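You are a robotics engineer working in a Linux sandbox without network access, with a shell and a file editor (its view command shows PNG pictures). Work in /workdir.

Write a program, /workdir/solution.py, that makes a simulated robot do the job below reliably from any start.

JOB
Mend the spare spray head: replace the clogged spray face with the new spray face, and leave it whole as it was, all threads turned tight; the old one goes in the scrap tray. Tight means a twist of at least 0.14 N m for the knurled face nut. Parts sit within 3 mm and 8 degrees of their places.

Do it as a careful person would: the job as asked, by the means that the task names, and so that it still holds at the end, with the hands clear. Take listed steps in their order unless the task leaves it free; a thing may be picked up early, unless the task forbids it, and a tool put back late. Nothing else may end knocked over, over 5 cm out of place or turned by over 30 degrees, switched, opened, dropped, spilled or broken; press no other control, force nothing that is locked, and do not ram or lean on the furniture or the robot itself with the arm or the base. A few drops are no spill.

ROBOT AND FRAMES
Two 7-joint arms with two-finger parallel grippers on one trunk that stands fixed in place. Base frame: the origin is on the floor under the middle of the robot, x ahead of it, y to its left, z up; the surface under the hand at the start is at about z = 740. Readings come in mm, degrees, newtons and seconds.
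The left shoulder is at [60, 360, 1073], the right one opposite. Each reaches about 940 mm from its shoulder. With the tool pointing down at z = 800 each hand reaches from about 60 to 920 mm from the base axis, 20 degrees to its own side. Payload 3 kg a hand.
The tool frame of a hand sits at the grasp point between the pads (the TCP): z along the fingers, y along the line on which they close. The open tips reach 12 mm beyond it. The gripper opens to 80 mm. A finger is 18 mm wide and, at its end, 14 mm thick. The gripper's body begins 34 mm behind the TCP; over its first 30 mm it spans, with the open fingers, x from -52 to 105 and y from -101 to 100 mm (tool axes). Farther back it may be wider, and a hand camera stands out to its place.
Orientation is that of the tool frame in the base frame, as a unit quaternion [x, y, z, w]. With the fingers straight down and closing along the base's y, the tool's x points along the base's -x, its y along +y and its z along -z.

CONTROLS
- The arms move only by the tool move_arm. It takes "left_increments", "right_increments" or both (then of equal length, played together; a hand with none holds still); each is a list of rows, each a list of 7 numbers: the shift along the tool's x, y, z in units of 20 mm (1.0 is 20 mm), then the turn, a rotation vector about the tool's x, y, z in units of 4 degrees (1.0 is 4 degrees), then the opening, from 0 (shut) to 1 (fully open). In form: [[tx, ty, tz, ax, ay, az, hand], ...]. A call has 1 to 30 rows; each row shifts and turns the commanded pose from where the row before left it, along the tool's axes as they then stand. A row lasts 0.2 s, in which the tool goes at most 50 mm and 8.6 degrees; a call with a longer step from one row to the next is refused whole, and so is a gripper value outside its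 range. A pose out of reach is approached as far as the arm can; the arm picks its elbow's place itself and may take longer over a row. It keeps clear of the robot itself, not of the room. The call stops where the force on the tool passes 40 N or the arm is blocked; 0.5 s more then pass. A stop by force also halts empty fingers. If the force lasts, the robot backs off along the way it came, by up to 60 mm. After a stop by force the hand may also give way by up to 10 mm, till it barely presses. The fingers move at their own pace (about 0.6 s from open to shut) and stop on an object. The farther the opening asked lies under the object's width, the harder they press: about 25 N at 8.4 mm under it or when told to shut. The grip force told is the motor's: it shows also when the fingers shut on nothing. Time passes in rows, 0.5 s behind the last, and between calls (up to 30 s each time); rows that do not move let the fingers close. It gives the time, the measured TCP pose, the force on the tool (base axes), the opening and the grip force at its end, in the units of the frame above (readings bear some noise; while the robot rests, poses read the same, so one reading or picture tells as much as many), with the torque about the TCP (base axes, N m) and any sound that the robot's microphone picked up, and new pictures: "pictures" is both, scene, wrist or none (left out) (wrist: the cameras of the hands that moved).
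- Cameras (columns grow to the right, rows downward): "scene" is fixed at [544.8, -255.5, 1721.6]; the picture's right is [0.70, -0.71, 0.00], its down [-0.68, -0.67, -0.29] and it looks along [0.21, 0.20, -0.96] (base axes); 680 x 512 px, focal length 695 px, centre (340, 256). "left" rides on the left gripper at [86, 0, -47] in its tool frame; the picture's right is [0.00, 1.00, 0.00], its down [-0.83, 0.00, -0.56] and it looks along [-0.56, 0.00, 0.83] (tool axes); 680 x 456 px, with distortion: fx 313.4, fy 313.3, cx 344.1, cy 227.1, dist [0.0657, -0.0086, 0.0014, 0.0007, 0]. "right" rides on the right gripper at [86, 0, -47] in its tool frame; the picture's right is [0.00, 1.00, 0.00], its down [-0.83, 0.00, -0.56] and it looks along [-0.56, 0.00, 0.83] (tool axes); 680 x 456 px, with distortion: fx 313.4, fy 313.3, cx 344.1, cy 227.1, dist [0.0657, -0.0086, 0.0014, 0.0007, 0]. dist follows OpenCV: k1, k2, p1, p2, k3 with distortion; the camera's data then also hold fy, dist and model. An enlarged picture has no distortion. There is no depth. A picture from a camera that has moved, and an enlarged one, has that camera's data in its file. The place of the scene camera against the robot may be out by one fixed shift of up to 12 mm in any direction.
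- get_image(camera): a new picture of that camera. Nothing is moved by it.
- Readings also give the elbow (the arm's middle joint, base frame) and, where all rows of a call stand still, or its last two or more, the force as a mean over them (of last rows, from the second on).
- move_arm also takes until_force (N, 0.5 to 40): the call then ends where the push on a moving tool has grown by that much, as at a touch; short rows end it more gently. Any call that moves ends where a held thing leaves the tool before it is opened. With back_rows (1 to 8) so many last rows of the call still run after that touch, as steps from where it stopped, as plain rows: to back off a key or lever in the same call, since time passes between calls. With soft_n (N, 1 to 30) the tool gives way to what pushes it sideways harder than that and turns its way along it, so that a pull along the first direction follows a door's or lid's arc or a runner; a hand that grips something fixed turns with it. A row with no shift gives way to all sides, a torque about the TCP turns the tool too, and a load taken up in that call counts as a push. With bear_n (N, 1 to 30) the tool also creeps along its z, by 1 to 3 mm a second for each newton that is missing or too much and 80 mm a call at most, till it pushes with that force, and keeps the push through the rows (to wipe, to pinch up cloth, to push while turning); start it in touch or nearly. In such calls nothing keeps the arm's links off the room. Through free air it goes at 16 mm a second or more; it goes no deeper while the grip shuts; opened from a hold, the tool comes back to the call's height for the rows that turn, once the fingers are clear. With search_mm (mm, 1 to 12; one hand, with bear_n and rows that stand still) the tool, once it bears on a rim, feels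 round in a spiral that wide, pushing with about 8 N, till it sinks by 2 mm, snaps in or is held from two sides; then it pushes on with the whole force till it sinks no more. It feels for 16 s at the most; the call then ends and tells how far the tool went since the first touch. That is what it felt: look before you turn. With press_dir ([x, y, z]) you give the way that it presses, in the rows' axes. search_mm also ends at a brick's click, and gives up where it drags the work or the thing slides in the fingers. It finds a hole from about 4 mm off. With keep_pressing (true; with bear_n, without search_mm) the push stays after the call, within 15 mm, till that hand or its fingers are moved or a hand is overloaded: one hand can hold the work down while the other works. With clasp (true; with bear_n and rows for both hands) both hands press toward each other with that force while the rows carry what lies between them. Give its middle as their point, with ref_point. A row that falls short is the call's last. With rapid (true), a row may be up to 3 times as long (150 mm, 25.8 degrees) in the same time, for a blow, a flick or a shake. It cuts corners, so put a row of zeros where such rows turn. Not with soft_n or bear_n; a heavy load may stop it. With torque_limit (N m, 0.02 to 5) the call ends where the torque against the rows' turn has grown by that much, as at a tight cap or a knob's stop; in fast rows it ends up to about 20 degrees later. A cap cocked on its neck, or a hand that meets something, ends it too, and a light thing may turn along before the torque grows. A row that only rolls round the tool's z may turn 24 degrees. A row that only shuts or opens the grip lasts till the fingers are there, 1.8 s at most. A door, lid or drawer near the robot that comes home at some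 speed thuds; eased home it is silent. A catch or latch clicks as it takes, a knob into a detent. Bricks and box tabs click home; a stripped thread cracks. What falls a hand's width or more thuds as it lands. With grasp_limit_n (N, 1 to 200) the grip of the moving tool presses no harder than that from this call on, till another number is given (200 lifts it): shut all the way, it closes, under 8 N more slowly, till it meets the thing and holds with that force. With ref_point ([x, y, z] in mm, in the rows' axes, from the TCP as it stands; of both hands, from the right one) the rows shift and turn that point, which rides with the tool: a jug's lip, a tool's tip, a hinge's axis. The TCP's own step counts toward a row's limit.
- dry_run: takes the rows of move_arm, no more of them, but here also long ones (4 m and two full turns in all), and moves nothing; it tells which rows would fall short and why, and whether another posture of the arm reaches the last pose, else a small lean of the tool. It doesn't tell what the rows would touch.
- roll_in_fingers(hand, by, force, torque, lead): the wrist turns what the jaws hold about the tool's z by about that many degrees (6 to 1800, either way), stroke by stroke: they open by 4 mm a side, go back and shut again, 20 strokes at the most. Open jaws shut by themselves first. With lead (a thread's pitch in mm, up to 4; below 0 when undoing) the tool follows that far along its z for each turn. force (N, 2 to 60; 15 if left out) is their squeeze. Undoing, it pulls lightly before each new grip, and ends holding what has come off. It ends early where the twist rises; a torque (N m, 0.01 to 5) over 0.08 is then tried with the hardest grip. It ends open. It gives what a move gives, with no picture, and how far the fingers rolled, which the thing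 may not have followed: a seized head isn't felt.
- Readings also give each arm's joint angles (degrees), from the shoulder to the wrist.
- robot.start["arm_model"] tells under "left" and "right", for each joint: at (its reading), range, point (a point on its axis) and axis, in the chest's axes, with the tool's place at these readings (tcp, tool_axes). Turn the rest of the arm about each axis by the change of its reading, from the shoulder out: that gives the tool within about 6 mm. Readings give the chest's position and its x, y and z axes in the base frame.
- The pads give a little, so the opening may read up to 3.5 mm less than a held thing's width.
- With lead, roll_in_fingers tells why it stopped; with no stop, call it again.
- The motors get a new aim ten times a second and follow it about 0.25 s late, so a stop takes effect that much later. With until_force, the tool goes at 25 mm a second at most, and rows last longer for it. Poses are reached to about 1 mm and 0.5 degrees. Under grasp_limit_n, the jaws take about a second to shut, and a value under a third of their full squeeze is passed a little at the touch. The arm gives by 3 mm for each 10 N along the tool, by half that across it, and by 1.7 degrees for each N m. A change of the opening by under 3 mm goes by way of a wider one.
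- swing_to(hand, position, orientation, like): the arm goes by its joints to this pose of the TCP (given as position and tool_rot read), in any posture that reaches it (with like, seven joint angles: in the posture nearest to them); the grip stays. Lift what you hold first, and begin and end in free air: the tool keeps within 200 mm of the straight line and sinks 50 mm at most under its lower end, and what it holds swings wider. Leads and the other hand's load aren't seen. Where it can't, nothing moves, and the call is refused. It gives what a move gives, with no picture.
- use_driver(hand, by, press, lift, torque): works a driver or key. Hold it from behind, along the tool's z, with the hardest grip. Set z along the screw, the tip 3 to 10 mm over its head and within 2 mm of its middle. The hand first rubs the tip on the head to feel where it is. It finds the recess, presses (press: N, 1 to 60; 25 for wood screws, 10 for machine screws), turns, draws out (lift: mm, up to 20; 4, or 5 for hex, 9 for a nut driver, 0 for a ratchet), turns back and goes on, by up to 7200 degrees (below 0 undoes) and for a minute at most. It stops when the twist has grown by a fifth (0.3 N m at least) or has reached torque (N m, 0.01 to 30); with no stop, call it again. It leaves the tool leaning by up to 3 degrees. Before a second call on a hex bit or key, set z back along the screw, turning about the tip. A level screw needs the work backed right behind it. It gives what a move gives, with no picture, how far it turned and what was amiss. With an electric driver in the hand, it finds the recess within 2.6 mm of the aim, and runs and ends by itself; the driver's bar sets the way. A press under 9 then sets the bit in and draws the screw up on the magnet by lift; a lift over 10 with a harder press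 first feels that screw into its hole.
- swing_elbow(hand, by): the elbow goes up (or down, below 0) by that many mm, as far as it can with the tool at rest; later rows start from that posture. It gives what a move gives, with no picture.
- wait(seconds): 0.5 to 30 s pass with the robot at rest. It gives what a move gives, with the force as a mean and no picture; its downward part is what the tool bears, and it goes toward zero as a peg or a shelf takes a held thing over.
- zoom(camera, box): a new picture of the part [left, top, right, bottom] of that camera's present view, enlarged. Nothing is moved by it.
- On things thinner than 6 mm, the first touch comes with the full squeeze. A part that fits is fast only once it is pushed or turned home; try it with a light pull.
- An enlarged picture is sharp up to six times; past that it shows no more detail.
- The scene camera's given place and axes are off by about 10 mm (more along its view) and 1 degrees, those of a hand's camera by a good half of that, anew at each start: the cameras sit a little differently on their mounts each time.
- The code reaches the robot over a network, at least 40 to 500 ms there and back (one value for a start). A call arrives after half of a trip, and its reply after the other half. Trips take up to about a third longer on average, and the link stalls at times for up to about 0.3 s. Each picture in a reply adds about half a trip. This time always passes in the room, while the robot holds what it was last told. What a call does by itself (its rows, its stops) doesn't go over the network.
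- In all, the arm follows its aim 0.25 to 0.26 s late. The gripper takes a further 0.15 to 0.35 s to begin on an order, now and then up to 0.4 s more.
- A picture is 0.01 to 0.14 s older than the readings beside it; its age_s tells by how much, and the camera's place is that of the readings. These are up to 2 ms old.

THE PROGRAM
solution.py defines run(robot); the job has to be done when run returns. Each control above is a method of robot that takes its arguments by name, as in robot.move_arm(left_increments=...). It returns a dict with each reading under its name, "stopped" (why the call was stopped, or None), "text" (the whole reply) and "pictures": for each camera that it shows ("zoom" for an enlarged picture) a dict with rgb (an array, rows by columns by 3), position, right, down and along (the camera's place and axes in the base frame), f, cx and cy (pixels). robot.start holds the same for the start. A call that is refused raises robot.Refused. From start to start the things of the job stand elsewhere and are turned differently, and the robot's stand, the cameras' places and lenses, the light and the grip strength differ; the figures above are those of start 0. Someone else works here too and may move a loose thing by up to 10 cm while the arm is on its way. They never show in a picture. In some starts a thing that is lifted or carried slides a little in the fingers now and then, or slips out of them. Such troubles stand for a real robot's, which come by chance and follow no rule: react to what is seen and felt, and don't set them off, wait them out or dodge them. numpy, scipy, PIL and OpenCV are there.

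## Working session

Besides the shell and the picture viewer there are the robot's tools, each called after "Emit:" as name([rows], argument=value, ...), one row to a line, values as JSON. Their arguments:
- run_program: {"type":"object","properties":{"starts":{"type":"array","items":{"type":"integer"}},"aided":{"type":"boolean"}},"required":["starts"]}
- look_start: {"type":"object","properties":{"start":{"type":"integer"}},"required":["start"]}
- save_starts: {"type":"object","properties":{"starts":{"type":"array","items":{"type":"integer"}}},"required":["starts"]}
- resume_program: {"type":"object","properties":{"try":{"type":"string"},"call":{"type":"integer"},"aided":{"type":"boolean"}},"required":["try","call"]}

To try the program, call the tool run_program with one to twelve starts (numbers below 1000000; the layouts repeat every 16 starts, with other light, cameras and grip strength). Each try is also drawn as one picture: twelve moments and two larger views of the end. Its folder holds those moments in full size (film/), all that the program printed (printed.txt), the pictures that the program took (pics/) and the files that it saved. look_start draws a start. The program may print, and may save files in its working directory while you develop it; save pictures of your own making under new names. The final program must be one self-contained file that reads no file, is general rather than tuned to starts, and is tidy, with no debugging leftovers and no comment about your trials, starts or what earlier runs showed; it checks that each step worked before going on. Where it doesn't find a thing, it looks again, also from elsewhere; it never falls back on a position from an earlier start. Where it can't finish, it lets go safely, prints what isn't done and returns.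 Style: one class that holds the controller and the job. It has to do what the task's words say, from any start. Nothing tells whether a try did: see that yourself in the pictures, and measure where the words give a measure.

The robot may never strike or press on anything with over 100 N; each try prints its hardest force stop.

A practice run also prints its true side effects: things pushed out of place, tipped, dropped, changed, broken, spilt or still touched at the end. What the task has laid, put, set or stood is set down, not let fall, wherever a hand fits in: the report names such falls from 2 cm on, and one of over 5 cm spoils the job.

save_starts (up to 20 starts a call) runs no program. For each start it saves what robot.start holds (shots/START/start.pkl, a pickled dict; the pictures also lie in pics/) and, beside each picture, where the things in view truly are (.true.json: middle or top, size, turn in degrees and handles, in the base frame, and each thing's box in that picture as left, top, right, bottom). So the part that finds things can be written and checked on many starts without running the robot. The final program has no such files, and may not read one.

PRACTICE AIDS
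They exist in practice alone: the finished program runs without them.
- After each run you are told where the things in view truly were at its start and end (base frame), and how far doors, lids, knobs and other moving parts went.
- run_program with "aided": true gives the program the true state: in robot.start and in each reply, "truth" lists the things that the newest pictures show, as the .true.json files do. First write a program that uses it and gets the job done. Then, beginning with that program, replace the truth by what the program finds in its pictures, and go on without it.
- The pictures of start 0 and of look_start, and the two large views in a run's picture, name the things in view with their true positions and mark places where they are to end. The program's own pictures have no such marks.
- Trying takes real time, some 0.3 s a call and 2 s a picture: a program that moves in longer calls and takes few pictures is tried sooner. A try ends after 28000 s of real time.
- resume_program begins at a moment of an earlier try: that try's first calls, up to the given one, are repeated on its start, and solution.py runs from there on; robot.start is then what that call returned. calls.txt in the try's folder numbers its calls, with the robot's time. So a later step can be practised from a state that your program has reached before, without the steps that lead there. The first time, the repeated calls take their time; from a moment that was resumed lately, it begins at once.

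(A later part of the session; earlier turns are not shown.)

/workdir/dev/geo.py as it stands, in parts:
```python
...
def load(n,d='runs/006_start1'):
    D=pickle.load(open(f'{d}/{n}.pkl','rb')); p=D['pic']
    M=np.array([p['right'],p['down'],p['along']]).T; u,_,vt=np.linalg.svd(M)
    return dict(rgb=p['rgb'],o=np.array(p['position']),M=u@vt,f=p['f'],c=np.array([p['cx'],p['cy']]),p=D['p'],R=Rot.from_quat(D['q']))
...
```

View /workdir/start0/pics/000_scene.png

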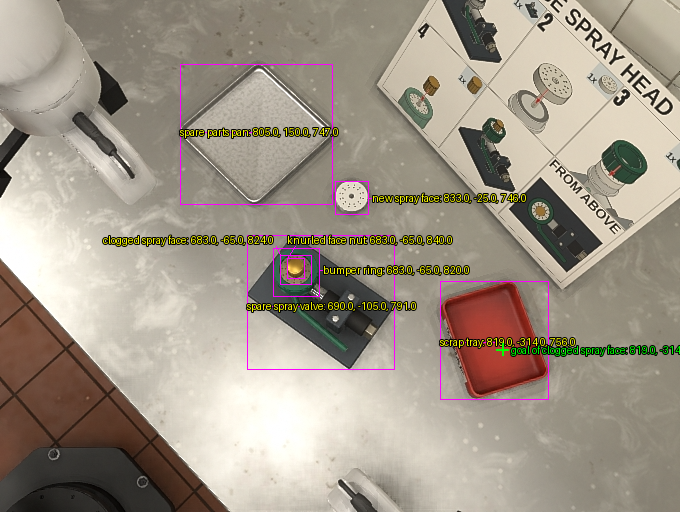

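```bash
cd /workdir && python3 -c "
import json,glob,pickle
for s in range(16):
    T={}
    for f in glob.glob(f'shots/{s}/pics/*.true.json'):
        for t in json.load(open(f))['things']: T[t['name']]=t
    st=pickle.load(open(f'shots/{s}/start.pkl','rb'))
    print(s,[ (k[:12],[round(x) for x in t.get('centre',t.get('top',[0]))],round(t.get('yaw',0))) for k,t in T.items() if 'ring' not in k and 'nut' not in k], st['left_position'],st['right_position'],st['chest position'],st['chest axes'][0])
print(T)
print(st.keys())
print(st['arm_model'])
"
```

```text
0 [('spare spray ', [690, -105, 791], -81), ('new spray fa', [833, -25, 746], 1), ('clogged spra', [683, -65, 824], -81), ('scrap', [819, -314, 744], -118), ('spare parts ', [805, 150, 747], -90), ('scrap tray', [819, -314, 756], -118)] [590.7, 125.6, 1058.8] [539.2, -383.8, 1063.6] [-0.0, 0.1, 1073.0] [1.0, 0.0004, 0.0]
1 [('spare spray ', [613, -89, 791], -86), ('new spray fa', [731, -86, 746], -29), ('clogged spra', [610, -49, 824], -86), ('scrap', [752, -329, 744], -106), ('scrap tray', [752, -329, 756], -106), ('spare parts ', [705, 150, 747], -90)] [624.4, 140.1, 1114.9] [578.5, -354.1, 1043.1] [-0.0, 0.2, 1072.9] [1.0, 0.0004, 0.0]
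2 [('spare spray ', [712, 36, 791], -125), ('new spray fa', [695, 229, 746], -14), ('clogged spra', [735, 69, 824], -125), ('scrap', [800, -240, 744], -112), ('scrap tray', [800, -240, 756], -112)] [506.9, 188.4, 1114.3] [534.6, -162.9, 1037.5] [0.1, -0.0, 1073.0] [1.0, 0.0004, 0.0]
3 [('spare spray ', [706, 19, 791], -112), ('new spray fa', [793, 285, 750], 161), ('clogged spra', [720, 56, 824], -112), ('scrap', [779, -205, 744], -76), ('scrap tray', [779, -205, 756], -76), ('spare parts ', [755, 250, 747], -90)] [562.2, 213.1, 1114.0] [503.2, -210.8, 1030.2] [-0.1, -0.1, 1073.0] [1.0, 0.0, 0.0]
4 [('spare spray ', [744, 126, 791], -83), ('new spray fa', [640, 273, 746], -14), ('clogged spra', [739, 165, 824], -83), ('scrap', [776, -76, 744], -73), ('scrap tray', [776, -76, 756], -73), ('spare parts ', [755, 350, 747], -90)] [557.7, 282.3, 1125.6] [654.0, -208.1, 1129.7] [-0.0, -0.1, 1073.0] [1.0, 0.0004, 0.0]
5 [('spare spray ', [682, 17, 791], -80), ('new spray fa', [840, -19, 746], -99), ('clogged spra', [675, 56, 824], -80), ('scrap', [787, -198, 744], -59), ('scrap tray', [787, -198, 756], -59), ('spare parts ', [766, 250, 747], -91)] [577.4, 192.4, 1118.9] [616.4, -251.7, 1080.7] [0.1, -0.0, 1072.9] [1.0, 0.0004, 0.0]
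6 [('spare spray ', [654, 12, 791], -92), ('new spray fa', [776, 39, 746], 25), ('clogged spra', [655, 52, 824], -92), ('scrap', [743, -183, 744], -97), ('scrap tray', [743, -183, 756], -97), ('spare parts ', [705, 250, 747], -90)] [617.3, 224.3, 1124.5] [613.3, -234.5, 1065.3] [-0.0, 0.1, 1073.1] [1.0, 0.0, 0.0]
7 [('spare spray ', [725, 65, 791], -123), ('new spray fa', [766, 349, 750], -165), ('clogged spra', [746, 99, 824], -123), ('scrap', [794, -183, 744], -86), ('spare parts ', [755, 300, 747], -90)] [579.2, 341.0, 1136.4] [505.5, -150.5, 1121.3] [-0.1, -0.0, 1073.2] [1.0, 0.0004, 0.0]
8 [('spare spray ', [639, -40, 791], -65), ('new spray fa', [589, 192, 746], 18), ('clogged spra', [622, -3, 824], -65), ('scrap', [732, -262, 744], -94), ('scrap tray', [732, -262, 756], -94), ('spare parts ', [705, 200, 747], -90)] [493.0, 160.1, 1113.1] [562.7, -314.2, 1101.1] [-0.0, 0.0, 1073.0] [1.0, 0.0, 0.0]
9 [('spare spray ', [717, -41, 791], -65), ('new spray fa', [635, 110, 746], -30), ('clogged spra', [700, -5, 824], -65), ('scrap', [755, -287, 744], -81), ('scrap tray', [755, -287, 756], -81), ('spare parts ', [755, 200, 747], -90)] [519.6, 166.1, 1121.3] [481.8, -213.2, 1033.7] [0.1, 0.1, 1073.0] [1.0, 0.0, 0.0]
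10 [('spare spray ', [789, 97, 791], -78), ('new spray fa', [654, 91, 746], 0), ('clogged spra', [780, 136, 824], -78), ('scrap', [760, -133, 744], -76), ('scrap tray', [760, -133, 756], -76), ('spare parts ', [755, 300, 747], -90)] [481.9, 230.3, 1086.7] [632.6, -268.9, 1108.0] [-0.1, 0.1, 1072.9] [1.0, 0.0, 0.0]
11 [('spare spray ', [684, 48, 791], -84), ('new spray fa', [541, 286, 746], -1), ('clogged spra', [679, 87, 824], -84), ('scrap', [680, -151, 744], -69), ('scrap tray', [680, -151, 756], -69), ('spare parts ', [655, 300, 747], -90), ('spray head l', [900, 7, 873], -95)] [540.9, 272.0, 1121.9] [653.0, -194.0, 1127.5] [0.1, -0.2, 1073.0] [1.0, 0.0004, 0.0]
12 [('spare spray ', [797, -91, 791], -101), ('new spray fa', [671, 155, 746], 144), ('clogged spra', [805, -52, 824], -101), ('scrap', [812, -326, 744], -80), ('spare parts ', [805, 150, 747], -90)] [633.2, 206.0, 1114.3] [466.0, -263.5, 1135.7] [0.1, -0.1, 1073.1] [1.0, 0.0, 0.0]
13 [('spare spray ', [666, -79, 791], -52), ('new spray fa', [708, 144, 750], 89), ('clogged spra', [642, -47, 824], -52), ('scrap', [749, -323, 744], -106), ('spare parts ', [755, 150, 747], -90), ('scrap tray', [749, -323, 756], -106)] [610.5, 120.3, 1118.1] [458.0, -300.6, 1030.5] [-0.1, -0.0, 1072.8] [1.0, 0.0004, 0.0]
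14 [('spare spray ', [650, 7, 791], -109), ('new spray fa', [789, 256, 750], 108), ('clogged spra', [663, 45, 824], -109), ('scrap', [771, -202, 744], -83), ('scrap tray', [771, -202, 756], -83)] [471.3, 241.3, 1129.2] [534.8, -242.0, 1031.2] [-0.0, 0.1, 1073.0] [1.0, 0.0004, 0.0]
15 [('spare spray ', [589, 114, 791], -84), ('new spray fa', [738, 139, 746], 5), ('clogged spra', [585, 154, 824], -84), ('scrap', [689, -115, 744], -119), ('scrap tray', [689, -115, 756], -119), ('spare parts ', [638, 351, 747], -89)] [555.5, 301.5, 1116.1] [657.9, -172.8, 1102.5] [0.2, 0.0, 1073.0] [1.0, 0.0004, 0.0]
{'spare spray valve': {'name': 'spare spray valve', 'centre': [589.0, 114.0, 791.0], 'size': [180.0, 110.0, 102.0], 'yaw': -84.0, 'tilt': 0, 'foot_top_z': [740.0, 842.0], 'box': [110, 71, 280, 174]}, 'new spray face': {'name': 'new spray face', 'centre': [738.0, 139.0, 746.0], 'size': [48.0, 48.0, 12.0], 'yaw': 5.0, 'tilt': 0, 'foot_top_z': [740.0, 752.0], 'box': [227, 207, 260, 236]}, 'bumper ring': {'name': 'bumper ring', 'centre': [585.0, 154.0, 820.0], 'size': [60.0, 60.0, 28.0], 'yaw': -84.0, 'tilt': 0, 'foot_top_z': [806.0, 834.0], 'box': [182, 111, 246, 172]}, 'knurled face nut': {'name': 'knurled face nut', 'centre': [585.0, 154.0, 840.0], 'size': [22.0, 22.0, 21.0], 'yaw': -84.0, 'tilt': 0, 'foot_top_z': [830.0, 851.0], 'box': [194, 136, 222, 163]}, 'clogged spray face': {'name': 'clogged spray face', 'centre': [585.0, 154.0, 824.0], 'size': [48.0, 48.0, 12.0], 'yaw': -84.0, 'tilt': 0, 'foot_top_z': [818.0, 830.0], 'box': [192, 128, 230, 164]}, 'scrap': {'name': 'scrap', 'top': [689.0, -115.0, 744.0], 'size': [134.0, 104.0], 'yaw': -119.0}, 'scrap tray': {'name': 'scrap tray', 'centre': [689.0, -115.0, 756.0], 'size': [140.0, 110.0, 32.0], 'yaw': -119.0, 'tilt': 0, 'foot_top_z':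 [740.0, 772.0], 'box': [-11, 141, 118, 248]}, 'spare parts pan': {'name': 'spare parts pan', 'centre': [638.0, 351.0, 747.0], 'size': [170.0, 170.0, 14.0], 'yaw': -89.0, 'tilt': 0, 'foot_top_z': [740.0, 754.0], 'box': [317, 96, 452, 216]}}
dict_keys(['stopped', 'text', 'time', 'left_position', 'left_tool_rot', 'left_contact_force', 'left_torque', 'left_opening', 'left_grasp_force', 'left_joint angles', 'left_elbow', 'right_position', 'right_tool_rot', 'right_contact_force', 'right_torque', 'right_opening', 'right_grasp_force', 'right_joint angles', 'right_elbow', 'chest position', 'chest axes', 'pictures', 'arm_model'])
{'left': {'at': [3.1, -10.16, 3.45, 123.33, 0.66, 66.82, 6.26], 'range': [[-164.0, 164.0], [-99.0, 99.0], [-164.0, 164.0], [6.0, 174.0], [-164.0, 164.0], [-33.0, 179.0], [-209.0, 119.0]], 'point': [[60.0, 360.0, 0.0], [60.0, 360.0, 0.0], [4.3, 363.0, 311.0], [85.0, 353.7, 325.6], [468.1, 310.9, 250.2], [468.1, 310.9, 250.2], [555.6, 301.3, 143.2]], 'axis': [[0.0, 0.0, -1.0], [0.054, 0.9985, 0.0], [0.1761, -0.0095, -0.9843], [0.1131, 0.9935, 0.0106], [-0.9138, 0.0998, 0.3937], [0.1086, 0.9941, 0.0], [0.0, 0.0, 1.0]], 'slides': [False, False, False, False, False, False, False], 'tcp': [555.6, 301.3, 43.2], 'tool_axes': [[-1.0, -0.0004, 0.0], [-0.0004, 1.0, 0.0], [0.0, 0.0, -1.0]]}, 'right': {'at': [13.49, 12.62, 4.26, 97.41, -0.99, 70.0, 17.97], 'range': [[-164.0, 164.0], [-99.0, 99.0], [-164.0, 164.0], [6.0, 174.0], [-164.0, 164.0], [-33.0, 179.0], [-209.0, 119.0]], 'point': [[60.0, -360.0, 0.0], [60.0, -360.0, 0.0], [127.2, -343.9, 308.4], [203.8, -319.2, 290.4], [574.3, -200.4, 236.5], [574.3, -200.4, 236.5], [658.0, -173.2, 129.5]], 'axis': [[0.0, 0.0, 1.0], [-0.2333, 0.9724, 0.0], [0.2125, 0.051, 0.9758], [-0.3032, 0.9528, 0.0162], [0.8937, 0.2903, -0.3421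], [-0.3089, 0.9511, 0.0], [0.0, 0.0, -1.0]], 'slides': [False, False, False, False, False, False, False], 'tcp': [658.0, -173.2, 29.5], 'tool_axes': [[-1.0, -0.0003, 0.0], [-0.0003, 1.0, 0.0], [0.0, 0.0, -1.0]]}}
```

```bash
cd /workdir && ls runs/006_start1 runs/007_start1 runs/006_start1/pics | head -120; grep -n -i "left\b.*tool\|leav\|slip" runs/006_start1/calls.txt | head; tail -25 runs/006_start1/calls.txt | cut -c1-250; cat dev/ortho.py; cat dev/mont.py; ls runs/006_start1/pics/*.json | head -3 | xargs cat
```

```text
runs/006_start1:
bare.pkl
bare.png
cal0.pkl
cal0.png
cal1.pkl
cal1.png
cal2.pkl
cal2.png
cal3.pkl
cal3.png
cal4.pkl
cal4.png
cal5.pkl
cal5.png
cal6.pkl
cal6.png
cal7.pkl
cal7.png
calls.txt
face_pre.pkl
face_pre.png
film
film.png
head_face.pkl
head_face.png
head_nonut.pkl
head_nonut.png
nut_held.pkl
nut_held.png
nut_parked.pkl
nut_parked.png
old_held.pkl
old_held.png
pics
printed.txt
ring_held.pkl
ring_held.png
ring_parked.pkl
ring_parked.png
solution.py
stud.pkl
stud.png

runs/006_start1/pics:
000_left.json
000_left.png
000_right.json
000_right.png
000_scene.json
000_scene.png
003_zoom.json
003_zoom.png
006_zoom.json
006_zoom.png
008_zoom.json
008_zoom.png
011_zoom.json
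011_zoom.png
013_zoom.json
013_zoom.png
015_zoom.json
015_zoom.png
018_zoom.json
018_zoom.png
020_zoom.json
020_zoom.png
098_zoom.json
098_zoom.png
099_zoom.json
099_zoom.png
106_zoom.json
106_zoom.png
110_zoom.json
110_zoom.png
122_zoom.json
122_zoom.png
129_zoom.json
129_zoom.png
133_zoom.json
133_zoom.png
141_zoom.json
141_zoom.png
146_zoom.json
146_zoom.png
147_zoom.json
147_zoom.png

runs/007_start1:
calls.txt
film
film.png
head_new.pkl
head_new.png
head_ring.pkl
head_ring.png
new_held.pkl
new_held.png
new_held0.pkl
new_held0.png
new_table.pkl
new_table.png
nut_held.pkl
nut_held.png
old_table.pkl
old_table.png
pics
printed.txt
ring_held.pkl
ring_held.png
ring_parked.pkl
ring_parked.png
solution.py
97 155.1 s move_arm
98 157.0 s move_arm
99 157.2 s zoom
100 159.6 s move_arm
101 161.0 s move_arm
102 163.3 s move_arm
103 164.7 s move_arm
104 165.9 s move_arm
105 166.1 s zoom
106 167.5 s move_arm
107 170.1 s move_arm
108 170.2 s zoom
109 172.7 s move_arm
110 173.6 s move_arm
111 174.5 s move_arm
112 175.3 s move_arm
113 176.2 s move_arm
114 177.0 s move_arm
115 177.8 s move_arm
116 178.0 s zoom
117 180.1 s move_arm
118 182.4 s move_arm
119 184.0 s move_arm
120 184.1 s zoom
121 184.6 s zoom
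import pickle,numpy as np,cv2
from PIL import Image
def view(s,h):
    p=pickle.load(open(f'shots/{s}/start.pkl','rb'))['pictures'][h]
    K=np.array([[p['f'],0,p['cx']],[0,p['fy'],p['cy']],[0,0,1]])
    return dict(rgb=cv2.undistort(p['rgb'],K,p['dist']),o=p['position'],M=np.array([p['right'],p['down'],p['along']]).T,f=p['f'],c=np.array([p['cx'],p['cy']]))
def ortho(v,z=740):
    X,Y=np.meshgrid(np.arange(1150,250,-2.),np.arange(650,-550,-2.),indexing='ij')
    q=(np.dstack([X,Y,0*X+z])-v['o'])@v['M']; uv=(v['c']+v['f']*q[...,:2]/q[...,2:]).astype(np.float32)
    return cv2.remap(v['rgb'],uv[...,0],uv[...,1],cv2.INTER_LINEAR)
if __name__=='__main__':
    ims=[]
    for s in (0,5,10,12,15,9):
        ims.append(np.hstack([ortho(view(s,'left')),ortho(view(s,'right'))]))
    im=np.vstack([np.hstack(ims[i:i+2]) for i in (0,2,4)])
    Image.fromarray(im).resize((1600,900),Image.LANCZOS).save('/tmp/a.png')
import sys
from PIL import Image
out=sys.argv[1]; cols=int(sys.argv[2]); sc=float(sys.argv[3]); fs=sys.argv[4:]
ims=[Image.open(f).convert('RGB') for f in fs]
ims=[i.resize((int(i.width*sc),int(i.height*sc)),Image.LANCZOS) for i in ims]
w=max(i.width for i in ims);h=max(i.height for i in ims)
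M=Image.new('RGB',(w*cols,h*((len(ims)+cols-1)//cols)))
for k,i in enumerate(ims): M.paste(i,(w*(k%cols),h*(k//cols)))
M.save(out)
{"position": [538.9, 140.3, 1162.6], "right": [0.0003, 1.0, -0.0009], "down": [0.8271, 0.0003, 0.5621], "along": [0.5621, -0.0008, -0.8271], "f": 313.4, "cx": 344.1, "cy": 227.1, "fy": 313.3, "dist": [0.0657, -0.0086, 0.0014, 0.0007, 0], "model": "radial", "age_s": 0.04}{"position": [493.8, -354.7, 1090.1], "right": [0.0003, 1.0, -0.0009], "down": [0.827, 0.0003, 0.5622], "along": [0.5622, -0.0009, -0.827], "f": 313.4, "cx": 344.1, "cy": 227.1, "fy": 313.3, "dist": [0.0657, -0.0086, 0.0014, 0.0007, 0], "model": "radial", "age_s": 0.046}{"position": [313.6, 520.3, 1330.9], "right": [-0.9041, -0.4274, 0.0], "down": [-0.2007, 0.4245, -0.8829], "along": [0.3774, -0.7982, -0.4696], "f": 703.4, "cx": 340.0, "cy": 256.0, "age_s": 0.028}
```

```bash
cd /workdir && python3 dev/mont.py /tmp/a.png 3 0.75 runs/006_start1/pics/000_left.png runs/006_start1/stud.png runs/006_start1/bare.png runs/007_start1/ring_parked.png runs/006_start1/ring_parked.png runs/006_start1/nut_parked.png runs/006_start1/nut_held.png runs/006_start1/ring_held.png runs/006_start1/old_held.png
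```

```text
(no output)
```

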